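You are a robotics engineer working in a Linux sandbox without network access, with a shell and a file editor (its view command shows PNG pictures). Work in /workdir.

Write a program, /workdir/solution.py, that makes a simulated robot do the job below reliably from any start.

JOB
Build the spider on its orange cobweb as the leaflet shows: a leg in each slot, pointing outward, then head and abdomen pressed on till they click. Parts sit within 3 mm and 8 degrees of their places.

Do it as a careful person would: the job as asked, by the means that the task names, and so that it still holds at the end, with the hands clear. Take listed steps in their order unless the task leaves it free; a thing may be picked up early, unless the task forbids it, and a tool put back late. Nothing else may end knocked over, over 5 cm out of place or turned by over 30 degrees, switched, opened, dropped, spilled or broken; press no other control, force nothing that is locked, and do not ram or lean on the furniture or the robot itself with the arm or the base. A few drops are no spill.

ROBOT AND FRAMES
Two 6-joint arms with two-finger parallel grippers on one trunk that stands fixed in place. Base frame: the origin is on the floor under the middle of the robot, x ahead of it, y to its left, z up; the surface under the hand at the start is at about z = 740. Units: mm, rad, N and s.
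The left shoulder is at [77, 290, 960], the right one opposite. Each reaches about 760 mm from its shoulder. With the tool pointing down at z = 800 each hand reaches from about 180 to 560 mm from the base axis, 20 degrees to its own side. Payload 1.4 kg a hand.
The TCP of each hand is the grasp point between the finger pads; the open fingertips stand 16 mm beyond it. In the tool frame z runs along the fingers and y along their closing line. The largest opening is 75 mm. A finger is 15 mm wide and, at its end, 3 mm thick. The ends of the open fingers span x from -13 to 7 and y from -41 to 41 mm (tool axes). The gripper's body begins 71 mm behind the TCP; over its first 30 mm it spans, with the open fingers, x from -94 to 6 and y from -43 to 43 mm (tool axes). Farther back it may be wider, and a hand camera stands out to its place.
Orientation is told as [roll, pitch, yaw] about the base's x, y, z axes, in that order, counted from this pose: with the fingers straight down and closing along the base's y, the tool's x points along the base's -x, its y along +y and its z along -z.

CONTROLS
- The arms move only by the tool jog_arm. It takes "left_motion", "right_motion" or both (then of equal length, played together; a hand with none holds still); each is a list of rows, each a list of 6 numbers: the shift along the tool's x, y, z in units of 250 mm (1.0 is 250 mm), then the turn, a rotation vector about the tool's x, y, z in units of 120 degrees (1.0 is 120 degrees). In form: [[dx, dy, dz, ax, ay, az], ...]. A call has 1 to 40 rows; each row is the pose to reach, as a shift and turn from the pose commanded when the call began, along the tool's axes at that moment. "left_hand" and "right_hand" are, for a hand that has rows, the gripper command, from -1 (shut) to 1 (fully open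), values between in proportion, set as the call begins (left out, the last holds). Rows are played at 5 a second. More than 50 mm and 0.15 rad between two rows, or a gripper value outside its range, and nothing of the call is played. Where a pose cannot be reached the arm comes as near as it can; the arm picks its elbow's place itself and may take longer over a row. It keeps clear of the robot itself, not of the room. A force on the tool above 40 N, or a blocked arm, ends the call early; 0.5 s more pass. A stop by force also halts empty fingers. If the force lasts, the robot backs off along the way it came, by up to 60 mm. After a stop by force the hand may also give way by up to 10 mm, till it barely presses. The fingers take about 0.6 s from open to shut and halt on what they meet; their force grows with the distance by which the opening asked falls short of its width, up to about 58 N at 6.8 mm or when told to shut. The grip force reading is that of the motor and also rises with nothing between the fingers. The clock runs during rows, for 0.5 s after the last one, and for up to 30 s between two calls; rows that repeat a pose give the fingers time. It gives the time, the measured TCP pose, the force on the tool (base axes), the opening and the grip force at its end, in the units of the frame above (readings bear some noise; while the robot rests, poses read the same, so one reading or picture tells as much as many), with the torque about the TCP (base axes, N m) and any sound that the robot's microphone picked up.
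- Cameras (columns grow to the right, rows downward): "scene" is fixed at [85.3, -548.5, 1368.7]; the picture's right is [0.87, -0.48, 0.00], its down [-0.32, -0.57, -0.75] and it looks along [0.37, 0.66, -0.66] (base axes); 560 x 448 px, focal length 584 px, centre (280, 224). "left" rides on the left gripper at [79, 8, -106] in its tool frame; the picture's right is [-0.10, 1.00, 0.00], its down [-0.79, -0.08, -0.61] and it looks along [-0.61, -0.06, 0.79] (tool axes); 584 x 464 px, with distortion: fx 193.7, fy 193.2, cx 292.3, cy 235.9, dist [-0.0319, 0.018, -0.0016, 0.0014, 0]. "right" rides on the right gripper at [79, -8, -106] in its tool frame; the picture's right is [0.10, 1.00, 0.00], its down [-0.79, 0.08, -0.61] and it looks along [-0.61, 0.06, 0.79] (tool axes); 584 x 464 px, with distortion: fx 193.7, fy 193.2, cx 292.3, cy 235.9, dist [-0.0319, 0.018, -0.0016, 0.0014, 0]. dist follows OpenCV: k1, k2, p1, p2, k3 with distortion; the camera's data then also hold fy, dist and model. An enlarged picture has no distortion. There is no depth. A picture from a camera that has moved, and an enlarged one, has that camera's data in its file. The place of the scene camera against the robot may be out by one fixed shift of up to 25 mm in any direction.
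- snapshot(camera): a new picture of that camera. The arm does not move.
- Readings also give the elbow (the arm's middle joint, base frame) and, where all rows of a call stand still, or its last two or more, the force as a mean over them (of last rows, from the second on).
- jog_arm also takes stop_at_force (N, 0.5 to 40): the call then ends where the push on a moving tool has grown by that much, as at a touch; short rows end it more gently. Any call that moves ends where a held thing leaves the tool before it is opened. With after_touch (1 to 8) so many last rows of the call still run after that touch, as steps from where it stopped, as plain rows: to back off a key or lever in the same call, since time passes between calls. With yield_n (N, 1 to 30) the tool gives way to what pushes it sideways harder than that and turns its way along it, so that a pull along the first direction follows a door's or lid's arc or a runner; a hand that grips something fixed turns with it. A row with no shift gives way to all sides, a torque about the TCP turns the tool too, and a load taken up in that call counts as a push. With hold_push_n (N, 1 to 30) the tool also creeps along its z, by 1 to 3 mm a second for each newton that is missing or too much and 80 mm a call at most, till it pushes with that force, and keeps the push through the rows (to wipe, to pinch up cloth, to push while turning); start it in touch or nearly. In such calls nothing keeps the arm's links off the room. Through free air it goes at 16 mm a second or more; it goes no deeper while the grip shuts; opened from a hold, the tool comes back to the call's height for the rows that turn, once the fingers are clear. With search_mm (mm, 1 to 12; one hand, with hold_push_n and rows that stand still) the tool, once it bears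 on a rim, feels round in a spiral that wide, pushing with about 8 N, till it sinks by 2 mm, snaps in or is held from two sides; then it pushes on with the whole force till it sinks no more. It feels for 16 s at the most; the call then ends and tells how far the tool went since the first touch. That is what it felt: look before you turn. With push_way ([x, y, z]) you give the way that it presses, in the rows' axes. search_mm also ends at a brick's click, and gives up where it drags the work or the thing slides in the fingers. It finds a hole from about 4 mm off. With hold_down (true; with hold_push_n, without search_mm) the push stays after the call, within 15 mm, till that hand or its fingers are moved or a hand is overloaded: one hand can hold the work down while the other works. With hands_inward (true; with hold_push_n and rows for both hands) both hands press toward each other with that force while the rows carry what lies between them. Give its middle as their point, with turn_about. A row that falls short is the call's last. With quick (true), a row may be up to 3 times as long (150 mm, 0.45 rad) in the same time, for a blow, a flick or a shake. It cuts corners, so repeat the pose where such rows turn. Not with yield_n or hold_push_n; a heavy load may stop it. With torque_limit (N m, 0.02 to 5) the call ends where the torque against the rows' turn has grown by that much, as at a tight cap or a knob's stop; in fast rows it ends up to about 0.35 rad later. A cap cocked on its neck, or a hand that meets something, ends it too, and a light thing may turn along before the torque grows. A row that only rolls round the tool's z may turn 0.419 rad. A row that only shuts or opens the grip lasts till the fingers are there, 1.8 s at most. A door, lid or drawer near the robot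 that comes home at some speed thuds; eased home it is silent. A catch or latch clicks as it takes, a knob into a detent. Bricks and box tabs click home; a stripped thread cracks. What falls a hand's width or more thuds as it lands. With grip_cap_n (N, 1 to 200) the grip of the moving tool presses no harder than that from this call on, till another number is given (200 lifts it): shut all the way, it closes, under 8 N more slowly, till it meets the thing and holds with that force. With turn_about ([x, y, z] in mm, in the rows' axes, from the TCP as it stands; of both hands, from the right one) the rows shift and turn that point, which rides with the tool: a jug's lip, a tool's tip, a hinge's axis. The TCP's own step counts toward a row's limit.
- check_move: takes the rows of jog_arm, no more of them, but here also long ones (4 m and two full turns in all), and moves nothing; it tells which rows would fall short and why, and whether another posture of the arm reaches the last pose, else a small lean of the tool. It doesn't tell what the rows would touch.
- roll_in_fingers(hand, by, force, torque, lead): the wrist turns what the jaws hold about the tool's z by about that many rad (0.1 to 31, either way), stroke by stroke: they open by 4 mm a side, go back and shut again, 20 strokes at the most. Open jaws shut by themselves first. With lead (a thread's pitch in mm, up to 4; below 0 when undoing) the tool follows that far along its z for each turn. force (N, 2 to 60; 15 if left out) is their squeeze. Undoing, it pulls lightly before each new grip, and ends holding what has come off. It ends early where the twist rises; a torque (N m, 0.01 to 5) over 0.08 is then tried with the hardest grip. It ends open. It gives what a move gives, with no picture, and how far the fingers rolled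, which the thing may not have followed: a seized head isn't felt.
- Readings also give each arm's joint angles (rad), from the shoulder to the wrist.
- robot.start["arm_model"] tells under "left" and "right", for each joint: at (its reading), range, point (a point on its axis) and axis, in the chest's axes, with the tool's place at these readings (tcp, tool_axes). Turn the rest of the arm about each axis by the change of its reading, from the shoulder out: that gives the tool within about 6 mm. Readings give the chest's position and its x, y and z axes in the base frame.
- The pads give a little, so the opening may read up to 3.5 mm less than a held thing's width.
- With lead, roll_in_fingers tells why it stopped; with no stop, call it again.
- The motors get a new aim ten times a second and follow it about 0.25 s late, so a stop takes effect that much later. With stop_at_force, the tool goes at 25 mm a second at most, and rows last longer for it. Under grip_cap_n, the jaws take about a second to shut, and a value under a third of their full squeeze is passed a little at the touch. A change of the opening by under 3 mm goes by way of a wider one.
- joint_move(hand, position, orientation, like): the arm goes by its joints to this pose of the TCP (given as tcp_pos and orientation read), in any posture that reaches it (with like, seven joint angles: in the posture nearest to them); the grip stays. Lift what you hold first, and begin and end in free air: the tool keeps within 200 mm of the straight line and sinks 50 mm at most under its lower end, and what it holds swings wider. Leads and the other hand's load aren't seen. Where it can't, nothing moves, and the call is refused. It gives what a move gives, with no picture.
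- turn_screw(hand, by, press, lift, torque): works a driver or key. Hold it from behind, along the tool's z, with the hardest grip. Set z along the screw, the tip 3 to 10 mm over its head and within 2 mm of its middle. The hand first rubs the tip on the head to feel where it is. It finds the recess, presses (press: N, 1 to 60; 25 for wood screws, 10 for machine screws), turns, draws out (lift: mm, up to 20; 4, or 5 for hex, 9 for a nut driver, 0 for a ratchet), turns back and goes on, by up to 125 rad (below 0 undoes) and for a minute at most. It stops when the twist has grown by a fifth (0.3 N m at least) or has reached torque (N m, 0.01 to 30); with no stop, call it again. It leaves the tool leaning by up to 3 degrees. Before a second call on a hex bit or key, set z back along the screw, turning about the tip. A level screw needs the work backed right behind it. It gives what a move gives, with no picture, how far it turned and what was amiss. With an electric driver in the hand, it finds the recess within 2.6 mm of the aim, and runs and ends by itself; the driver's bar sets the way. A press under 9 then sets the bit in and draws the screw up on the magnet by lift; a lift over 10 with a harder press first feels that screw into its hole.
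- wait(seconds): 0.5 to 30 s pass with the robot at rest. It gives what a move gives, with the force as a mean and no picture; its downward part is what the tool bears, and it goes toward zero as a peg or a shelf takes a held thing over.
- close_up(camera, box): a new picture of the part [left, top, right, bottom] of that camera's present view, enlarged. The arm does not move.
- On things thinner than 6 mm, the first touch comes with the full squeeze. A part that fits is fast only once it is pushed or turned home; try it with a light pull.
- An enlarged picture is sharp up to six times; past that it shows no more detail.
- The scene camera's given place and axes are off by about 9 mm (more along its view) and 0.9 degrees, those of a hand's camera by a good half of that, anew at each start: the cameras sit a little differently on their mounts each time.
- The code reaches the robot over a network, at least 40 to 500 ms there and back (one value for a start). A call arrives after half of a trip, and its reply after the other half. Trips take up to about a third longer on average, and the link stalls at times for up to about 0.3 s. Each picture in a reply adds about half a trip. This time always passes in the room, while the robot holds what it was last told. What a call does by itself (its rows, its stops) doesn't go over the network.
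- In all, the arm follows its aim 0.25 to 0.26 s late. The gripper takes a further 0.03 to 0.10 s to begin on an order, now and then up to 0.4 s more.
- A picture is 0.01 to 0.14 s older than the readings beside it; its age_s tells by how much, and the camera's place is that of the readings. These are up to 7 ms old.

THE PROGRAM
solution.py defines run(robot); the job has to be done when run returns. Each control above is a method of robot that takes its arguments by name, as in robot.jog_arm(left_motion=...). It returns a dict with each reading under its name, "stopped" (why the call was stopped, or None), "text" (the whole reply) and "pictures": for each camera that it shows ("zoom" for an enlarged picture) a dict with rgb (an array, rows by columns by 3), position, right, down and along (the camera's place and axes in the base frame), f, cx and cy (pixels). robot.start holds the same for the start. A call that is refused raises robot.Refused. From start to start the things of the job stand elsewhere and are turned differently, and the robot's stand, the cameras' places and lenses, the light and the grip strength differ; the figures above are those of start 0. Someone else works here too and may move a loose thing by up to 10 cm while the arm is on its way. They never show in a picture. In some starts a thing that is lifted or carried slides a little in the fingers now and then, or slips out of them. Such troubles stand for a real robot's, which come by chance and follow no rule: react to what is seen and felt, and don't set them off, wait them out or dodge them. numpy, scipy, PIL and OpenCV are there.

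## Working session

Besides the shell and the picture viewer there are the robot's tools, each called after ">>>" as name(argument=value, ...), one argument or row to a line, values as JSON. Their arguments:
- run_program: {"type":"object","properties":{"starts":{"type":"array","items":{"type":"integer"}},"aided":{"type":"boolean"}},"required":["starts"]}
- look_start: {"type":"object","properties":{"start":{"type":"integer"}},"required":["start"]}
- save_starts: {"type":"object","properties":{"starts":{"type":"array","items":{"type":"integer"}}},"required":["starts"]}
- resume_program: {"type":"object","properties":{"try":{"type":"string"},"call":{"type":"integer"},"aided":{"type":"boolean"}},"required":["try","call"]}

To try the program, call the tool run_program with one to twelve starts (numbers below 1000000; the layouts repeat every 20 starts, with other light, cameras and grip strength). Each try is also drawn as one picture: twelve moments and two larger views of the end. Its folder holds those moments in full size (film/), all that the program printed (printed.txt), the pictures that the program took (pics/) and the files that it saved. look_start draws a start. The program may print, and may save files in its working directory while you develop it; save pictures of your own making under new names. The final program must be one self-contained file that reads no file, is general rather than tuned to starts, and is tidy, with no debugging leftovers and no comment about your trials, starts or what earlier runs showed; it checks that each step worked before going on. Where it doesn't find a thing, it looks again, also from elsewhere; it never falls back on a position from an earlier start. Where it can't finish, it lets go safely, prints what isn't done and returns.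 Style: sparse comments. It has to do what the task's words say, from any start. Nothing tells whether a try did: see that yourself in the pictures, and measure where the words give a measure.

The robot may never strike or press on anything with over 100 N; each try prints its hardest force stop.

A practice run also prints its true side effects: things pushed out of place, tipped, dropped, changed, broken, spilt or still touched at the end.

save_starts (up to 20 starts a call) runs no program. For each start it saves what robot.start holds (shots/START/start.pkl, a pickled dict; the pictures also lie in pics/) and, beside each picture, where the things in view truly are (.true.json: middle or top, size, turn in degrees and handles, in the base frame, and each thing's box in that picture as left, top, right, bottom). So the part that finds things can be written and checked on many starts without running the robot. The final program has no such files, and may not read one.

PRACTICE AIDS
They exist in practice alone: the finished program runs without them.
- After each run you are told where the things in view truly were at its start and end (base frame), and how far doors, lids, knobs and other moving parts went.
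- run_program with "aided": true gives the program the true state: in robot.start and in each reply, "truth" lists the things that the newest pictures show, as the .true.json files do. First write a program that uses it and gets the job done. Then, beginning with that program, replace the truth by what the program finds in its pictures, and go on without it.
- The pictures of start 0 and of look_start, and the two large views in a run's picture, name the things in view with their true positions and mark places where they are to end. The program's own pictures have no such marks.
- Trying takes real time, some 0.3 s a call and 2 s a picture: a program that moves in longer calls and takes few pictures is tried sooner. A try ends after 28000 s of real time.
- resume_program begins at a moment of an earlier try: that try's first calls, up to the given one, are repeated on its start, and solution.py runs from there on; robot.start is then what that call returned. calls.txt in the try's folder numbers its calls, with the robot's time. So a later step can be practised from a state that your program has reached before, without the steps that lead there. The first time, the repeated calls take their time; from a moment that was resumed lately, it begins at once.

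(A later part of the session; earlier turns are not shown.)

```bash
cd /workdir && ls && wc -l src/* && cat src/i_build.py
```

```text
arr.pkl
build.sh
dev.py
dump.py
ed.py
ev.sh
final.py
g1.py
g2.py
g3.py
g4.py
g5.py
g6.py
g7.py
g8.py
g9.py
h1.log
h1.py
h2.log
h2.py
h3.py
harv
head47.pkl
hp1.log
hp1.pkl
hp2.pkl
k10.py
k11.py
k12.py
k2.py
k3.py
k4.py
k5.py
k6.py
k6_new.txt
k6_old.txt
k7.py
k8.py
k9.py
keep_x5.py
kin0.py
kin1.py
m1.png
mont.py
o1.py
o1.txt
o2.py
p1.py
p2.py
p3.py
pics
probe1.pkl
q1.py
q2.py
q3.py
q4.py
q5.py
r1.py
r2.py
r3.py
replay.py
runs
s1.py
s2.py
s3.py
s4.py
s53.pkl
shots
sideT.pkl
solution.py
src
src_v1
src_v2
src_v3
src_v4
src_v5
src_v6
src_v6pre
st.pkl
start0
t1.py
tab.py
tabs.pkl
tours.pkl
u1.py
u2.py
u3.py
u4.py
u_carve.py
v1.py
v2.py
v3.py
v4.py
v5.py
v6.py
v6.txt
v7.py
v8.py
v8.txt
w1.py
w10.py
w11.py
w12.py
w13.py
w14.py
w15.py
w16.py
w17.py
w18.py
w19.py
w2.py
w20.py
w21.py
w22.py
w23.py
w24.py
w25.py
w26.py
w27.py
w28.py
w29.py
w3.py
w30.py
w31.py
w32.py
w33.py
w34.py
w4.py
w5.py
w6.py
w7.py
w8.py
w8b.py
w9.py
    98 src/a_geom.py
   232 src/b_fit.py
   282 src/c_models.py
   202 src/d_find.py
    14 src/e1.py
    28 src/e2.py
    20 src/e3.py
    23 src/e4.py
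    50 src/e_chain.py
   265 src/f_arm.py
    97 src/g_look.py
   271 src/h_plan.py
   599 src/i_build.py
    77 src/old_legs.py
     6 src/x1.py
    29 src/x10.py
    15 src/x11.py
    28 src/x12.py
    15 src/x2.py
    21 src/x3.py
     5 src/x4.py
    10 src/x5.py
    23 src/x6.py
    60 src/x7.py
    29 src/x8.py
    11 src/x9.py
    41 src/xlib.py
    31 src/z_debug.py
  2582 total


# ---------------------------------------------------------------- handling

SLOT_DEPTH = DISC - PLATE - TAB[0][2]
BERTH_DEPTH = RACK[1][2] - TAB[0][2]
PEG_DEPTH = PEG - NECK
NUDGES = np.array([(0, 0), (0, 0), (-1, 0), (1, 0), (0, 0), (0, 1), (0, -1), (-2, 0), (2, 0)])
SKINS = {"head": HEAD, "abdomen": ABDOMEN}
ALONG_PADS = np.array([1, 0, 1, 0, 1, 0])


class Hold:
    """A thing in a hand, with its pose in the tool's axes. It is due if it was taken to be passed on or pressed on."""

    def __init__(self, arm, name, T):
        self.arm, self.name, self.T = arm, name, T
        self.slot, self.due, self.sure, self.tries = None, False, False, 0

    @property
    def place(self):
        return self.arm.tool @ self.T

    @property
    def ray(self):
        """The camera's line of sight to it, in its own axes."""
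        return unit(15 * EZ - (inv(self.T) @ self.arm.mount)[:3, 3])

    def sideways(self, mm):
        cov = np.diag(spread(0.1, 0.1) ** 2)
        cov[:3, :3] += mm ** 2 * (np.eye(3) - np.outer(self.ray, self.ray))
        return cov

    def doubt(self, mm, deg):
        """It can slide along the pads and turn about their closing line; a round part also about its own axis."""
        across = np.outer(self.T[1, :3], self.T[1, :3])
        cov = np.zeros((6, 6))
        cov[:3, :3] = mm ** 2 * (np.eye(3) - across) + 0.5 ** 2 * across
        cov[3:, 3:] = (deg ** 2 * (across + 3 * np.outer(EZ, EZ)) + 0.5 ** 2 * np.eye(3)) * DEG ** 2
        return cov


def between_pads(arm, T, G):
    """Pose in the hand of a leg seen at T, once the pads have squared it up to the grasp G."""
    return inv(twist(untwist(inv(T @ G) @ arm.tool) * ALONG_PADS)) @ inv(G)


class Handler(Planner):
    def __init__(self, robot):
        super().__init__(robot)
        self.hold, self.view = None, None

    def over_web(self):
        """Points of all that stands on the stand or is held, in the stand's axes."""
        X = [apply(LEG_SEATS[s], LEG_BULK) for s in self.filled] + [apply(SEATS[n], SKINS[n]) for n in self.fitted]
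        if self.hold:
            X.append(apply(inv(self.things["web"]) @ self.hold.place, SKINS.get(self.hold.name, LEG_BULK)))
        return np.vstack(X + [np.zeros((0, 3))])

    def see(self, arm, name, at, radius, mm):
        """Takes a picture and tells where the charted thing is in it, expecting it within mm."""
        self.view = arm.picture(at, radius)
        T = inv(arm.camera) @ self.things[name]
        if name in PARTS:
            r = settle_part(self.view, name, T, spread((10, 10, 0.6), (0.7, 0.7, 15)), mm)
        elif name == "stray":
            r = search(self.view, leg_model, T, spread(3, 2), mm)
        else:
            model = rack_model(self.racked[name]) if name in RACKS else screened(web_and_slots, self.over_web())
            r = search(self.view, model, T, spread(8, 1.5), mm, enough=0.7)
            if r.share < 0.4:
                r = search(self.view, model, T, spread(16, 3), 35, (0, -5, 5), 3, 0.6)
        say(name, '%.2f %d' % (r.share, r.hits), untwist(inv(T) @ r.T) / spread(1, 1))
        # The web's pattern repeats, so one that has been shifted is looked for anew.
        moved = name == "web" and norm((inv(T) @ r.T)[:2, 3]) > max(mm, 15)
        if moved or r.share < (0.3 if name in RACKS else 0.4):
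            if name not in RACKS:
                del self.things[name]
            raise Trouble(f"the {name} is not where it was")
        if name in Chart.MARKS:
            self.chart.sighted(arm, name, r)
        else:
            self.chart.put(name, arm.camera @ r.T)
        return arm.camera @ r.T

    def leg_shows(self, arm, T):
        dark = colour_at(self.view, inv(arm.camera) @ T, LEG_SPINE[8:], lambda c: ramp(bright(c), 130, 100))
        say('leg shows', len(dark), dark.mean() if len(dark) else 0)
        return len(dark) < 5 or dark.mean() > 0.5

    def in_hand(self, model, sigma, mm):
        """Fits the held thing in the last picture."""
        arm = self.hold.arm
        T = inv(arm.mount) @ self.hold.T
        r = search(self.view, model, T, sigma, mm)
        say('in hand', '%.2f %d' % (r.share, r.hits), untwist(inv(T) @ r.T) / spread(1, 1), arm.width)
        r.T = arm.mount @ r.T
        return r

    def check_part(self, least):
        """Looks how the held head or abdomen sits, and takes up a change that is greater than least."""
        hold = self.hold
        self.view = hold.arm.picture(apply(hold.place, 15 * EZ), 45)
        r = self.in_hand(lambda eye: MODELS[hold.name](eye, "any"), hold.doubt(3, 2.5), 6)
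        if r.share < 0.45:
            r = self.in_hand(lambda eye: MODELS[hold.name](eye, "any"), hold.doubt(8, 10), 14)
        if r.share > 0.45 and norm(untwist(inv(hold.T) @ r.T) / spread(1, 2)) > least:
            hold.T = r.T

    def clasp(self, arm, name, G):
        arm.grip(0)
        if not -4 < arm.width - girth(name, G) < 3:
            raise Trouble(f"the grip on the {name} reads {arm.width:.0f} mm")
        arm.clasped = arm.width

    def take_leg(self, arm, rack, y, G):
        berth = pose(y * EY)
        leg = self.things[rack] @ berth
        arm.travel(leg @ G, 26)
        arm.hover(leg @ G, 50)
        leg = self.see(arm, rack, apply(leg, (8, -y / 3, 22)), 85, 14) @ berth
        if not self.leg_shows(arm, leg):
            self.racked[rack].remove(y)
            raise Trouble("a leg is missing from its rack")
        arm.lower(shifted(leg @ G, 36 * EZ), leg @ G)
        self.clasp(arm, "leg", G)
        leg = self.see(arm, rack, apply(leg, (8, 0, 22)), 60, 4) @ berth
        self.racked[rack].remove(y)
        self.hold = Hold(arm, "leg", between_pads(arm, leg, G))
        self.hold.sure = True
        say('held', untwist(G @ self.hold.T) / spread(1, 1), arm.width)
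        arm.rise(26)

    def take(self, arm, name, G):
        T = self.things[name]
        radius = 100 if name == "web" else 50
        arm.travel(T @ G, min(girth(name, G) + 16, 75))
        arm.hover(T @ G, 65 if name == "web" else 50)
        seen = self.see(arm, name, apply(T, 15 * EZ), radius, 20)
        if abs(heading(inv(T) @ seen)) > 12 * DEG or norm((seen - T)[:2, 3]) > 28:
            raise Trouble(f"the {name} stands otherwise than charted")
        T = seen
        del self.things[name]
        arm.lower(shifted(T @ G, 36 * EZ), T @ G)
        self.clasp(arm, name, G)
        if name == "web":
            self.things[name] = T
            T = self.see(arm, name, apply(T, 15 * EZ), radius, 5)
            return inv(arm.tool) @ T
        self.hold = Hold(arm, name, inv(arm.tool) @ T)
        self.hold.T[1, 3] = 0
        arm.rise(50)
        self.check_part(0)
        say('held', untwist(G @ self.hold.T) / spread(1, 1), arm.width)
        return self.hold.T

    def set_down(self, arm, name, held, goal, opening):
        if name == "web":
            arm.move(shifted(arm.aim, 7 * EZ), shifted(goal @ inv(held), 7 * EZ), step=10)
        else:
            arm.travel(goal @ inv(held))
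            arm.lower(arm.eased(shifted(goal @ inv(held), 36 * EZ), 0.04), shifted(goal @ inv(held), 9 * EZ))
        for _ in range(3):
            arm.press(4, 8)
            if arm.load > 3.5:
                break
        say('set down', fmt(arm.tool @ held), arm.load, arm.width)
        if (arm.tool @ held - goal)[2, 3] < -15:
            raise Trouble(f"found no table under the {name}")
        self.chart.put(name, arm.tool @ held)
        self.leave(arm, opening)

    def leave(self, arm, opening):
        self.hold = None
        arm.let_go(opening)
        arm.rise(48)

    def carry(self, name, goal):
        take = self.merit(name, self.things[name], self.space(name, extra=[self.legs_on(self.things["web"])]), 16)
        merit = self.merit(name, goal, self.space(name), 12, take)
        if merit.max() < 0.1:
            raise Trouble(f"found no way to move the {name}")
        arm, G = self.best(name, merit)
        say('CARRY', name, arm.name, fmt(self.things[name]), fmt(goal), '%.0f' % (lean_of(G) / DEG))
        self.make_way(arm)
        held = self.take(arm, name, G)
        self.things.pop(name, None)
        self.set_down(arm, name, held, goal, girth(name, G) + 12)
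        self.see(arm, name, apply(self.things[name], 15 * EZ), 100 if name == "web" else 50, 8)

    def put_aside(self):
        """Sets the held thing down on a free place, from which it can be taken afresh."""
        hold, web = self.hold, self.things["web"]
        name, here = hold.name if hold.name in PARTS else "stray", hold.place
        opening = girth(hold.name, inv(hold.T)) + 12
        edgewise = name == "stray" and abs(hold.T[1, 1]) > 0.7
        if name in PARTS:
            here, wanted = levelled(here), self.seat_merit(name, web)
        else:
            # A leg held by its flat sides is let go leaning, so that it keels over.
            leaning = facing(0) @ rot(EX * 25 * DEG) @ hold.T[:3, :3]
            R = leaning if edgewise else rot(EX * np.pi / 2 * -np.sign(hold.T[2, 1]))
            here = pose((330, here[1, 3], TABLE - (LEG_BULK @ R[2]).min()), R)
            wanted, opening = (1.0, 60) if edgewise else (1.0 * PASSABLE, opening)
        take = np.zeros((2, len(GRASPS[name])))
        nearest = np.argmin([norm(untwist(hold.T @ G) / spread(10, 10)) for G in GRASPS[name]])
        take[self.arms.index(hold.arm), nearest] = 1
        goal = self.parking(name, here, take, wanted, web)
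        say('ASIDE', name, fmt(goal), edgewise)
        self.make_way(hold.arm)
        self.set_down(hold.arm, name, hold.T, goal, opening)
        if edgewise:
            del self.things[name]

    def lay_down(self):
        arm = self.hold.arm
        for _ in range(6):
            arm.press(4, 20)
            if arm.load > 3.5:
                break
        self.leave(arm, 60)

    def insert(self, base, seat, depth):
        """Brings the held thing down over its seat on base till it has entered."""
        def goal(gap, nudge=(0, 0)):
            return shifted(T @ seat @ pose((*nudge, 0)), (depth + gap) * EZ) @ inv(hold.T)

        def miss(nudge):
            return norm(apply(inv(T @ seat) @ hold.place, TAB[0][2] * EZ * leg)[:2] - nudge)

        def height():
            return (inv(T @ seat) @ hold.place)[2, 3]

        hold, T, clicks = self.hold, self.things[base], self.link.clicks
        arm, leg = hold.arm, hold.name == "leg"
        arm.travel(goal(0))
        if not leg:
            self.check_part(2.5)
        T = self.see(arm, base, apply(T @ seat, (0, 0, 20)), 110, 20)
        if leg:
            r = self.in_hand(tab_model, hold.sideways(1.0), 2.5)
            if r.share > 0.6 + 0.1 * min(norm((r.T - hold.T)[:3, 3]), 2.5):
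                hold.T = r.T
        arm.lower(arm.eased(goal(50)), arm.eased(goal(28)))
        T = self.see(arm, base, apply(hold.place, (0, 0, 8 if leg else -10)), 65 if leg else 80, 8)
        arm.lower(goal(6), step=6)
        ray = hold.ray
        for k, nudge in enumerate(NUDGES @ rot(EZ * np.arctan2(ray[1], ray[0]))[:2, :2].T):
            T = self.see(arm, base, apply(hold.place, (0, 0, 8 if leg else 0)), 50 if leg else 70, 4)
            if miss((0, 0)) > 8:
                raise Trouble(f"the {hold.name} is not over its seat")
            for _ in range(4):
                arm.move(goal(3, nudge), step=4)
                if miss(nudge) < 0.9:
                    break
            say('aimed', nudge, untwist(inv(T @ seat) @ hold.place) / spread(1, 1))
            arm.press(4, 11 if leg else 8)
            touch = height()
            say('DOWN', untwist(inv(T @ seat) @ hold.place) / spread(1, 1), arm.reading("contact_force"), self.link.clicks > clicks)
            if base == "web":
                self.chart.loosen(base, 3, 2)
            if touch > depth + 8:
                raise Trouble(f"something is in the way of the {hold.name}")
            if (2 < touch < depth - 2) if leg else self.link.clicks == clicks and touch < depth + 2:
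                arm.press(8 if leg else 12, 6)
                say('MORE', height(), arm.load)
            if self.link.clicks > clicks or height() < depth - 6 or (not leg and touch - height() > 2.35):
                return
            # The height at which it is stopped tells how far off it sits along the line of sight.
            slip = touch - (depth - 0.8)
            if leg and abs(slip) > 5:
                raise Trouble("the leg has slid in the fingers")
            if k == 0:
                hold.T = hold.T @ pose(-ray * np.clip(slip, -4, 4) * ray[2] / (ray[2] ** 2 + 0.16))
            arm.move(goal(6), step=4)
        raise Trouble(f"the {hold.name} would not go in")


# ---------------------------------------------------------------- getting back a fallen leg

# Where the left camera goes, counted from what it looks at; the right one mirrors it.
VANTAGES = ((-40, 190, 280), (-40, 40, 320), (-180, 110, 270))


class Retriever(Handler):
    def tour(self, vantages, back=0.0):
        """Pictures from several sides with their cameras' poses: of the stand, or of the table that far short of it."""
        shots = []
        for arm in self.arms:
            self.make_way(arm)
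            for offset in vantages:
                web = self.things["web"][:3, 3]
                target = np.maximum(web - back * EX, (270, -np.inf, TABLE))
                vantage = arm.vantage(target, np.multiply(offset, (1, arm.side, 1)))
                arm.move(arm.overhead(arm.aim), vantage, step=35, opening=75)
                camera = arm.camera
                if not back:
                    seen = self.see(arm, "web", web + 15 * EZ, 125, 20)
                    camera = self.things["web"] @ inv(seen) @ arm.camera
                    shots.append((self.view, camera, self.things["web"]))
                shots.append((arm.picture(), camera, self.things["web"]))
        return [(view, self.things["web"] @ inv(web) @ camera) for view, camera, web in shots]

    def count_legs(self, shots):
        self.filled = []
        for slot, seat in enumerate(self.things["web"] @ LEG_SEATS):
            r = fit_shots(shots, leg_model, seat, (0.7,))
            say('inspect', slot, '%.2f' % r.share, untwist(inv(seat) @ r.T) / spread(1, 1))
            if r.share > 0.38 and at_home(seat, r.T):
                self.filled.append(slot)

    def lost(self):
        return max(0, 8 - len(self.filled) - sum(map(len, self.racked.values())))

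    def hunt_leg(self):
        shots = []
        for vantages, back in ((VANTAGES, 0), (VANTAGES[:2], 150)):
            shots += self.tour(vantages, back)
            if not back:
                self.count_legs(shots[::2])
                if not self.lost():
                    return True
            known = [self.cloud(n) for n in self.things if n != "web"] + [self.legs_on(self.things["web"])]
            T = trace_leg(shots, np.vstack(known), self.area)
            if T is not None:
                break
        else:
            return False
        say('FOUND', fmt(T @ pose(LEG_MIDDLE)))
        for base, key, seat in self.homes():
            if at_home(self.things[base] @ seat, T):
                self.legs_in(base).append(key)
                return True
        self.things["stray"] = T
        return True

    def take_stray(self):
        T, space = self.things["stray"], self.space("stray", above=PLATE + 1)
        merit = self.merit("stray", T, space, 12, 1.0 * (lean_of(T @ GRASPS["stray"]) < 42 * DEG))
        if merit.max() < 0.05:
            del self.things["stray"]
            raise Trouble("found no way to take the fallen leg")
        arm, G = self.best("stray", merit + (merit > 0.25) * ((STRAY_WAYS == "hip") + 0.6 * PASSABLE))
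        way = STRAY_WAYS[np.argmin(np.abs(GRASPS["stray"] - G).sum((1, 2)))]
        out = self.way_out(T @ G, space)
        say('STRAY', arm.name, way, '%.2f' % merit.max(), lean_of(T @ G) / DEG, out)
        self.make_way(arm)
        arm.travel(backed(T @ G, 50), 20)
        arm.lower(arm.eased(backed(T @ G, 50), 0.04))
        T = self.see(arm, "stray", apply(T, LEG_MIDDLE), 60, 10)
        del self.things["stray"]
        arm.lower(backed(T @ G, 36), backed(T @ G, -1.5))
        say('reached', untwist(inv(T @ G) @ arm.tool) / spread(1, 1), arm.load)
        self.clasp(arm, "stray", G)
        self.hold = Hold(arm, "leg" if way == "hip" else "stray", between_pads(arm, T, G))
        self.hold.due = way == arm.name
        arm.move(shifted(arm.aim, out), step=6)
        arm.rise(40)

    def hand_over(self):
        """The other hand takes the leg by its hip."""
        hold, giver = self.hold, self.hold.arm
        taker, side = self.arms[giver is self.arms[0]], giver.side
        seats = np.array([self.things[base] @ seat for base, _, seat in self.homes()])
        slots = np.array([base == "web" for base, _, _ in self.homes()])
        merit = self.ease(seats[:, None] @ GRASPS["leg"])[self.arms.index(taker)] * (0.3 + 0.7 * slots[:, None])
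        G = GRASPS["leg"][np.argmax(merit.max(0))]
        giver.move(giver.overhead(giver.aim), between_hands(side) @ inv(hold.T))
        self.view = giver.picture(apply(hold.place, LEG_MIDDLE), 55)
        r = self.in_hand(leg_model, spread(3, 4), 8)
        if r.share > 0.4:
            hold.T = r.T
        leg, shots = hold.place, []
        for across in (-105, 0):
            taker.move(leg @ G @ pose((0, across * side, -60)), opening=40)
            shots.append((taker.picture(apply(leg, LEG_MIDDLE), 65), taker.camera))
        view, camera = shots[0]
        T = camera @ search(view, leg_model, inv(camera) @ leg, spread(2, 1), 10, keep=3).T
        r = fit_shots(shots, leg_model, T, (1.5, 0.7))
        say('taker sees', '%.2f' % r.share, untwist(inv(leg) @ r.T) / spread(1, 1))
        if r.share > 0.35 and norm(apply(inv(leg) @ r.T, HIP) - HIP) < 10:
            leg = r.T
        taker.move(backed(leg @ G, 36), leg @ G, step=8)
        self.clasp(taker, "leg", G)
        self.hold = Hold(taker, "leg", between_pads(taker, leg, G))
        say('held', untwist(G @ self.hold.T) / spread(1, 1), taker.width)
        giver.grip(25)
        giver.move(backed(giver.aim, 50), step=10)
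        self.look_over()

    def look_over(self):
        """The other hand's camera sees from the side how the leg sits between the fingers."""
        hold, arm = self.hold, self.hold.arm
        other = self.arms[arm is self.arms[0]]
        leg = between_hands(other.side)
        arm.move(arm.overhead(arm.aim), leg @ inv(hold.T))
        other.move(backed(leg @ BY_SHIN[other.side < 0][2], 55), opening=75)
        view, tool = other.picture(apply(hold.place, (28, 0, 42)), 75), inv(other.camera) @ arm.tool
        side = np.sign(inv(tool)[1, 3])
        finger = search(view, finger_side(arm.width, side), tool, spread(4, 1.5), 16, keep=3)
        guesses = [finger.T @ pose(R=rot(EY * turn * DEG)) @ hold.T for turn in (0, -10, 10)]
        sigma = spread((10, 2, 10), (1, 8, 1))
        r = max((search(view, leg_ends, T, sigma, 24, keep=3) for T in guesses), key=lambda r: r.hits)
        squared = r.T @ twist(untwist(inv(r.T) @ finger.T @ hold.T) * ALONG_PADS) @ inv(hold.T)
        finger = fit(view, finger_side(arm.width, side), squared, spread((4, 0.01, 4), (0.01, 3, 0.01)))
        say('SIDE', '%.2f %.2f' % (finger.share, r.share), untwist(inv(hold.T) @ inv(finger.T) @ r.T) / spread(1, 1))
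        if finger.share > 0.35 and r.share > 0.4:
            hold.T = inv(finger.T) @ r.T
        hold.sure = True
        other.park()


def between_hands(side):
    """Where a leg is held up, with its flat side to the arm on that side."""
    R = rot(EZ * -10 * side * DEG) @ rot(EY * -15 * DEG) @ rot(EX * 50 * side * DEG)
    return pose((415, 30 * side, 915), R) @ pose(-LEG_MIDDLE)


def at_home(seat, T):
    return np.linalg.norm(apply(inv(seat) @ T, LEG_SPINE) - LEG_SPINE, axis=1).max() < 3.5


# ---------------------------------------------------------------- the job

class Builder(Retriever):
    def __init__(self, robot):
        super().__init__(robot)
        self.arranged_at, self.inspected, self.unfound = None, False, 0

    def acquaint(self):
        """Lets each arm see its own rack and the web from where it will work."""
        for arm in self.arms[::-1]:
            self.make_way(arm)
            rack = max(RACKS, key=lambda n: self.things[n][1, 3] * arm.side)
            for name, W in ((rack, self.things[rack] @ pose((10, 0, 115), facing(0))),
                            ("web", pose(self.things["web"][:3, 3] + [-15, 0, 125], facing(-arm.side * 70 * DEG)))):
                arm.move(arm.overhead(arm.aim), arm.eased(W))
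                self.see(arm, name, self.things[name][:3, 3] + 15 * EZ, 105, 30)
        self.survey(PARTS)
        self.area = self.extent()
        say(*[n + fmt(T) for n, T in self.things.items()])

    def arrange(self):
        """Moves the stand to where the arms reach all of it, clearing its way first."""
        goal = self.stand_place()
        if goal is not self.things["web"]:
            for name in PARTS:
                if self.in_lane(name, goal):
                    self.carry(name, self.aside(name, goal))
            self.carry("web", goal)
        self.arranged_at = self.setbacks

    def fetch_leg(self):
        _, slot, rack, y, arm, G = min(self.leg_plan(self.things["web"]), key=lambda step: step[1])
        say('LEG', arm.name, y, slot, '%.2f %.0f' % (_, lean_of(G) / DEG))
        self.make_way(arm)
        self.take_leg(arm, rack, y, G)
        self.hold.slot = slot

    def fit_leg(self):
        """Into its slot; failing that into another slot, a berth of a rack, or onto the table."""
        hold, arm, homes = self.hold, self.hold.arm, self.homes()
        if not hold.sure:
            self.look_over()
        hold.sure = False
        seats = np.array([self.things[base] @ seat for base, _, seat in homes])
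        ease = self.ease(seats @ inv(hold.T))[self.arms.index(arm)]
        rank = [e + (base == "web") * (hold.tries < 3) * ((e > FAIR) + 2 * (key == hold.slot and e > 0.15))
                for e, (base, key, _) in zip(ease, homes)]
        if ease.max() < 0.1:
            return self.put_aside()
        base, key, seat = homes[int(np.argmax(rank))]
        say('INTO', base, key)
        self.setbacks += base != "web"
        self.insert(base, seat, SLOT_DEPTH if base == "web" else BERTH_DEPTH)
        self.legs_in(base).append(key)
        self.leave(arm, 14)
        leg = self.see(arm, base, apply(self.things[base] @ seat, (15, 0, 30)), 70, 5) @ seat
        if not self.leg_shows(arm, leg):
            self.legs_in(base).remove(key)
            raise Trouble("the leg did not stay where it was put")

    def inspect(self):
        """Looks the legs over before the head shuts them in."""
        self.count_legs(self.tour(VANTAGES[:1])[::2])
        self.inspected = True

    def fetch_part(self, name):
        web = self.things["web"]
        merit = self.merit(name, self.things[name], self.space(name), 16, self.seat_merit(name, web))
        if merit.max() < FAIR:
            return self.carry(name, self.aside(name, web))
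        arm, G = self.best(name, merit)
        say('PART', name, arm.name, '%.2f %.0f' % (merit.max(), lean_of(G) / DEG))
        self.make_way(arm)
        self.take(arm, name, G)
        self.hold.due = True

    def fit_part(self):
        name, arm, clicks = self.hold.name, self.hold.arm, self.link.clicks
        try:
            self.insert("web", SEATS[name], PEG_DEPTH)
            for force in (18, 24, 30):
                if self.link.clicks == clicks:
                    arm.press(force, 6)
                    say('PRESS', force, untwist(inv(self.things["web"] @ SEATS[name]) @ self.hold.place) / spread(1, 1), arm.reading("contact_force"), self.link.clicks > clicks)
        except Trouble:
            if self.link.clicks == clicks:
                raise
        if self.link.clicks == clicks:
            raise Trouble(f"the {name} did not click")
        self.fitted.append(name)
        self.leave(arm, girth(name, inv(self.hold.T)) + 6)
        T = self.see(arm, "web", apply(self.things["web"] @ SEATS[name], (0, 0, 0)), 80, 5) @ SEATS[name]
        T = inv(arm.camera) @ T
        r = search(self.view, MODELS[name], T, spread(3, 4), 5)
        say('CHECK', '%.2f' % r.share, untwist(inv(T) @ r.T) / spread(1, 1))
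        if r.share < 0.25:
            self.fitted.remove(name)
            raise Trouble(f"the {name} did not stay on the stand")

    def undone(self):
        legs = [f"{8 - len(self.filled)} of the legs"] if len(self.filled) < 8 else []
        return legs + [n for n in PARTS if n not in self.fitted]

    def place_held(self):
        hold = self.hold
        hold.tries += 1
        self.make_way(hold.arm)
        if hold.name == "leg" and hold.tries <= 3:
            self.fit_leg()
        elif not hold.due or hold.tries > 2:
            self.put_aside()
        elif hold.name == "stray":
            self.hand_over()
        else:
            self.fit_part()

    def step(self):
        self.survey(["web", *RACKS])
        if self.area is None:
            return self.acquaint()
        loose = [n for n in PARTS if n not in self.fitted]
        self.survey([n for n in loose if not (self.hold and self.hold.name == n)])
        if self.hold:
            return self.place_held()
        if "stray" in self.things:
            return self.take_stray()
        racked = any(self.racked.values())
        if self.lost() > self.unfound * racked:
            self.unfound = 0 if self.hunt_leg() else self.lost()
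            if self.unfound:
                raise Lost("could not find a leg that is missing")
        elif self.arranged_at is None or (self.arranged_at < self.setbacks and self.worth(self.things["web"]) < 0.25):
            self.arrange()
        elif racked:
            self.fetch_leg()
        elif not self.inspected:
            self.inspect()
        else:
            self.fetch_part(loose[0])

    def recover(self):
        """Opens any hand that is not meant to hold something, and lifts both clear."""
        if self.hold and (self.hold.arm.emptied or self.hold.arm.clasped is None):
            say('DROPPED', self.hold.name)
            self.hold = None
        for arm in self.arms:
            if not (self.hold and self.hold.arm is arm):
                arm.clasped = None
                if arm.reading("gripper_force") > 15:
                    arm.let_go(arm.width + 8)
            if arm.tool[2, 3] < CRUISE - 10:
                arm.move(arm.overhead(arm.aim), step=10)

    def attempt(self, action):
        try:
            action()
            return True
        except Exception as trouble:
            print("Setback:", trouble)
            say('TROUBLE', trouble, '' if isinstance(trouble, Trouble) else _tb.format_exc())
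            self.setbacks += 4 if isinstance(trouble, Lost) else 1
            if action != self.recover and not self.attempt(self.recover):
                self.attempt(self.recover)
            return False

    def build(self):
        for _ in range(100):
            if not self.undone() or self.setbacks > 18:
                break
            self.attempt(self.step)
        for _ in range(3):
            if self.hold and "web" in self.things:
                self.attempt(self.put_aside)
        if self.hold:
            self.attempt(self.lay_down)
        for arm in self.arms:
            self.attempt(arm.park)
```

```bash
cd /workdir && cat src/h_plan.py
```

```text
# ---------------------------------------------------------------- choosing grasps and places

def grasps(point, pad, yaws, leans):
    """Tool poses in a thing's axes that put the spot pad of the fingers on its point."""
    return np.array([pose(point, facing(yaw * DEG, lean * DEG)) @ pose(-np.array(pad, float))
                     for yaw in yaws for lean in leans])


def crossing(a, b, t, side, leans):
    """Tool poses that take a lying leg across its limb from a to b, with the camera toward a."""
    u, z = unit(b - a), -side * EY
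    tips = [pose(a + t * (b - a), np.c_[-u, np.cross(u, z), z] @ rot(-EY * lean * DEG)) @ pose((-1, 0, -12.5))
            for lean in leans]
    return [shifted(W, z * (3.3 - (apply(W, FINGER_ENDS) @ z).max())) for W in tips]


def unhindered(poses):
    """Those grasps of a leg whose open fingers come down clear of its other limbs."""
    return [W for W in poses if leg_depth(apply(W, FINGER_ENDS)).min() > 3]


ROUND = range(0, 360, 15)
FINGER_ENDS = np.vstack([hand_bulk(19) - mm * EZ for mm in (0, 3, 6)])
FINGER_ENDS = FINGER_ENDS[FINGER_ENDS[:, 2] > -30]
# A stray leg is taken by the hip if it stands, by the shin to be handed over if it lies, or else any way.
BY_HIP = [grasps(point, (1, 0, 16), (0,), range(-20, 26, 5)) for point in ((6, 0, 30), (13, 0, 39))]
BY_SHIN = [crossing(ANKLE, FOOT, 0.3, side, (-20, -10, 0, 10)) for side in (1, -1)]
ACROSS = [crossing(*ends, t, side, (-25, -12, 0, 12, 25, 38)) for a, b, *_ in LIMBS for ends in ((a, b), (b, a))
          for t in (0.3, 0.5, 0.7) for side in (1, -1)]
ASTRIDE = [grasps(point, (1, 0, 11), (0, 180), range(0, 360, 20)) for a, b, *_ in LIMBS for point in (a, (a + b) / 2)]
ANY_WAY = [unhindered(np.vstack(ACROSS + ASTRIDE))]
STRAY_WAYS = np.repeat(["hip", "left", "right", "any"],
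                       [sum(map(len, group)) for group in (BY_HIP, BY_SHIN[:1], BY_SHIN[1:], ANY_WAY)])
PASSABLE = np.array([STRAY_WAYS == hand for hand in HANDS])
GRASPS = {
    "leg": BY_HIP[0],
    "stray": np.vstack(BY_HIP + BY_SHIN + ANY_WAY),
    "web": np.vstack([grasps((0, 0, 28.3), (3, 0, 13.5), ROUND, (0, 8, 16, 24, 32)),
                      grasps((0, 0, NECK + 11.5), (1, 0, 9), ROUND, (0, 10, 20, 30))]),
    "head": grasps((0, 0, 11.5), (1, 0, 9), ROUND, (-20, -10, 0, 10, 20, 30, 40)),
    "abdomen": grasps((0, 0, BELLY_Z), (2.5, 0, 9), (90, 270, 0, 180), range(-30, 46, 5)),
}
WIDTH = {"leg": 8.0, "stray": 7.5, "neck": 34.4, "head": 46.6}
SEATS = {"head": pose(NECK * EZ), "abdomen": pose((0, POST_Y + 6, POST - 0.8))}
LEG_SEATS = np.array([flat(0, 0, a, PLATE) @ pose(SLOT_R * EX) for a in SLOTS])
PLATFORM, MAT_FRONT = np.array([185.0, 860.0]), 210.0
CORNERS = np.vstack([lattice((-94,), (-50, 0, 50), (-68,)), lattice((100,), (-20, 20), (-88, -125)),
                     *both_fingers(beads(FINGER_FAR, 14), 50)])
SHUT, SPLAY = hand_bulk(0), hand_bulk(1) - hand_bulk(0)
GOOD, FAIR = 0.8, 0.35


def lean_of(G):
    return np.arccos(np.clip(-G[..., 2, 2], -1, 1))


def by_head(G):
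    """The stand is held by its neck, or by the head once that is on."""
    return G[..., 2, 3] > NECK + 14


def girth(name, G):
    """How wide the thing is between the pads."""
    if name == "abdomen":
        return 2 * np.linalg.norm(BELLY * G[..., :3, 1], axis=-1)
    if name == "web":
        return np.where(by_head(G), WIDTH["head"], WIDTH["neck"])
    return np.full(G.shape[:-2], WIDTH[name])


def hand_at(W, openings):
    return (SHUT + np.minimum(openings, 75)[:, None, None] * SPLAY) @ W[:, :3, :3].swapaxes(1, 2) + W[:, None, :3, 3]


def roomy(gap):
    return ramp(gap, 2.5, 8)


def room_on_stand(name):
    """How well each grasp suits pressing the part on: clear of the rest, across its width and not leaning far."""
    others = [BULK["web"]] + [apply(S, LEG_BULK) for S in LEG_SEATS] + [apply(SEATS["head"], HEAD)] * (name != "head")
    G = GRASPS[name]
    gap = cKDTree(np.vstack(others)).query(hand_at(SEATS[name] @ G, girth(name, G) + 6))[0].min(1)
    return np.minimum(roomy(gap), ramp(lean_of(G), 42 * DEG, 22 * DEG)) * (girth(name, G) < 55)


SEAT_ROOM = {name: room_on_stand(name) for name in PARTS}


def platform_gap(X):
    return np.maximum(X[..., 0] - PLATFORM[0], X[..., 2] - PLATFORM[1])


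class Space:
    """What a hand has to keep clear of: the kit, the table, the robot's platform and all beyond the work area."""

    def __init__(self, X, area):
        self.tree, self.area = cKDTree(X), area

    def gap(self, X):
        x, y, z = X[..., 0], X[..., 1], X[..., 2] - TABLE
        (_, right), (back, left) = self.area
        d = np.minimum.reduce([z + 6, platform_gap(X),
                               0.88 * (back + 20 - x) + 0.47 * z,
                               np.maximum(np.minimum(left - y, y - right) + 60, z - 62)])
        low = z < 95
        d[low] = np.minimum(d[low], self.tree.query(X[low], distance_upper_bound=20)[0])
        return d.min(-1)


class Planner(Scout):
    def __init__(self, robot):
        super().__init__(robot)
        self.filled, self.fitted, self.area = [], [], None
        self.setbacks, self.rng = 0, np.random.default_rng(0)

    def cloud(self, name, T=None, finished=False):
        if name in RACKS:
            X = [RACK_BULK] + [LEG_BULK + y * EY for y in ([] if finished else self.racked[name])]
        else:
            X = [BULK[name]]
        if name == "web":
            X += [apply(LEG_SEATS[s], LEG_BULK) for s in (range(8) if finished else self.filled)]
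            X += [apply(SEATS[n], BULK[n]) for n in self.fitted]
        return apply(self.things[name] if T is None else T, np.vstack(X))

    def extent(self):
        """The part of the table known to be there: under the kit, and the mat in front of the racks."""
        front = sum(self.things[n][:2, 3] for n in RACKS) / 2 - (MAT_FRONT, 0)
        X = np.vstack([self.cloud(n)[:, :2] for n in self.things] + [front if self.area is None else self.area])
        return np.array([X.min(0), X.max(0)])

    def space(self, *left_out, extra=(), above=0.0):
        X = np.vstack([self.cloud(n) for n in self.things if n not in left_out] + list(extra))
        return Space(X[X[:, 2] >= TABLE + above], self.extent())

    def ease(self, W):
        """From 0 to 1 for each arm: how well it reaches the poses W and just above them."""
        room = [np.minimum(arm.room(W), arm.room(shifted(W, 30 * EZ)) + 0.04) for arm in self.arms]
        ease, near = np.clip(np.array(room) / 0.16, 0, 1) - lean_of(W) * 0.3, W[..., 0, 3] < 340
        corners = CORNERS @ W[near][:, :3, :3].swapaxes(1, 2) + W[near][:, None, :3, 3]
        ease[:, near] = np.minimum(ease[:, near], ramp(platform_gap(corners).min(1), 0, 14))
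        return ease

    def merit(self, name, T, space, play, wanted=1.0):
        """For each arm and grasp: how well it holds the thing at T, with the fingers opened by play."""
        W, width = T @ GRASPS[name], girth(name, GRASPS[name])
        merit = np.minimum(np.minimum(self.ease(W), wanted), ramp(width, 75, 50))
        if name == "web":
            merit *= by_head(GRASPS[name]) == ("head" in self.fitted)
        some = merit.max(0) > 0.1
        merit[:, some] = np.minimum(merit[:, some], roomy(space.gap(hand_at(W[some], width[some] + play))))
        return merit

    def seat_merit(self, name, web):
        some = SEAT_ROOM[name] > 0.1
        merit = np.zeros((2, len(some)))
        merit[:, some] = np.minimum(self.ease(web @ SEATS[name] @ GRASPS[name][some]), SEAT_ROOM[name][some])
        return merit

    def leg_plan(self, web):
        """For each empty slot: merit, slot, rack, berth, arm and grasp."""
        legs = [(rack, y) for rack in RACKS for y in self.racked[rack]]
        slots = [s for s in range(8) if s not in self.filled]
        if not legs or not slots:
            return []
        take = self.ease(np.array([self.things[rack] @ pose(y * EY) @ GRASPS["leg"] for rack, y in legs]))
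        put = self.ease(web @ LEG_SEATS[slots][:, None] @ GRASPS["leg"])
        # The racks stay where they are, so a leg's grasps count against the best that it allows.
        take /= np.clip(take.max((0, 2)), 0.1, 1)[:, None]
        M = np.minimum(put[:, :, None], take[:, None]).transpose(1, 2, 0, 3)
        plan = []
        for i, j in zip(*linear_sum_assignment((1.2 - M.max((2, 3))) ** 4)):
            arm, G = self.best("leg", M[i, j])
            plan.append((M[i, j].max(), slots[i], *legs[j], arm, G))
        return plan

    def best(self, name, merit):
        """The best arm and grasp; after setbacks, one of the better ones."""
        whim = self.rng.uniform(0, 0.04 * min(self.setbacks, 5), merit.shape) * (merit > FAIR)
        a, g = np.unravel_index(np.argmax(merit + whim), merit.shape)
        return self.arms[a], GRASPS[name][g]

    def worth(self, web):
        """How well the rest of the spider can be built with the stand at web."""
        return min([step[0] for step in self.leg_plan(web)]
                   + [self.seat_merit(n, web).max() for n in PARTS if n not in self.fitted])

    def lane(self, goal):
        A = self.things["web"]
        return np.linspace(A[:3, 3], goal[:3, 3], 12)

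    def in_lane(self, name, goal):
        return name in self.things and cKDTree(self.lane(goal)[:, :2]).query(self.cloud(name)[:, :2])[0].min() < 110

    def stand_place(self):
        """The nearest good place for the stand."""
        web = self.things["web"]
        best, score = web, self.worth(web)
        if score > 0.5:
            return web
        racks = cKDTree(np.vstack([self.cloud(n, finished=True)[:, :2] for n in RACKS]))
        take = self.merit("web", web, self.space("web", *PARTS, extra=[self.legs_on(web)]), 16)
        for dx, dy, turn in sorted(lattice(range(-210, 151, 10), range(-80, 81, 10), range(-105, 106, 15)), key=norm):
            T = flat(web[0, 3] + dx, web[1, 3] + dy, heading(web) + turn * DEG)
            cost = 0.1 + norm([dx, dy, turn]) / 500
            if GOOD - cost < score:
                break
            gaps = racks.query(self.lane(T)[:, :2])[0]
            if gaps[-1] < 112 or gaps.min() < min(108, gaps[0] - 1) or T[0, 3] < self.area[0, 0] + 85:
                continue
            cost += 0.08 * sum(self.in_lane(n, T) for n in PARTS)
            if min(self.seat_merit("abdomen", T).max(), GOOD) - cost > score:
                value = min(self.worth(T), np.minimum(take, self.ease(T @ GRASPS["web"])).max(), GOOD) - cost
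                if value > score:
                    best, score = T, value
        return best

    def legs_on(self, web):
        return np.vstack([apply(web @ LEG_SEATS[s], LEG_BULK) for s in self.filled] + [np.zeros((1, 3))])

    def parking(self, name, here, take, wanted, web):
        """A free place for a thing that rests as at here, to be reached by the grasps take and left by those wanted."""
        now, later = self.space(name), self.space(name, "web", extra=[self.cloud("web", web, name in PARTS)])
        middle = apply(here, BULK[name]).mean(0) * [1, 1, 0] + TABLE * EZ
        (x0, y0), (x1, y1) = self.area + [[25], [-25]]
        spots = lattice(np.arange(x0, x1, 15), np.arange(y0, y1, 15), (TABLE,))
        free = np.minimum(now.tree.query(spots + 10 * EZ)[0], cKDTree(self.lane(web)).query(spots)[0] - 100)
        inset = np.minimum(spots[:, :2] - (x0, y0), (x1, y1) - spots[:, :2]).min(1)
        costs = np.linalg.norm(spots - middle, axis=1) / 2500 + 0.3 * ramp(free, 75, 45) + 0.15 * ramp(inset, 40, 0)
        best, score, cap = None, -np.inf, min(GOOD, np.max(take))
        for k in [k for k in np.argsort(costs) if free[k] > 45][:250]:
            for turn in np.arange(0, 360, 20) * DEG:
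                T, cost = pose(spots[k], rot(EZ * turn)) @ shifted(here, -middle), costs[k] + abs(wrap(turn)) / 60
                needed = max(0.1, score + cost)
                if cap <= needed:
                    continue
                ease = self.ease(T @ GRASPS[name])
                if min(np.minimum(take, ease).max(), np.minimum(wanted, ease).max()) > needed:
                    put, retake = self.merit(name, T, now, 12, take), self.merit(name, T, later, 16, wanted)
                    value = min(put.max(), retake.max(), GOOD)
                    if value > needed:
                        best, score = T, value - cost
        if best is None:
            raise Trouble(f"found no free place for the {name}")
        return best

    def aside(self, name, web):
        """A free place for head or abdomen, from which it can go straight onto the stand at web."""
        here = self.things[name]
        return self.parking(name, here, self.merit(name, here, self.space(name), 16), self.seat_merit(name, web), web)

    def homes(self):
        """Every empty slot and berth: what it belongs to, its key there and its seat."""
        return ([("web", s, LEG_SEATS[s]) for s in range(8) if s not in self.filled]
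                + [(rack, y, pose(y * EY)) for rack in RACKS for y in BERTHS if y not in self.racked[rack]])

    def legs_in(self, base):
        return self.filled if base == "web" else self.racked[base]

    def way_out(self, W, space):
        """A shift along the table after which the stray leg, held at W, lifts without catching."""
        X = np.vstack([apply(self.things["stray"], LEG_SPINE), apply(W, hand_bulk(8))])

        def room(d):
            track = beads(np.array([0 * d, d, d + 70 * EZ]), 4)[3:]
            return min(space.tree.query(X + track[:, None])[0].min(), 3.5) - norm(d) / 100

        return max(np.vstack([0 * EZ] + [circle(r, 2, 12) for r in (20, 40, 60)]), key=room)
```

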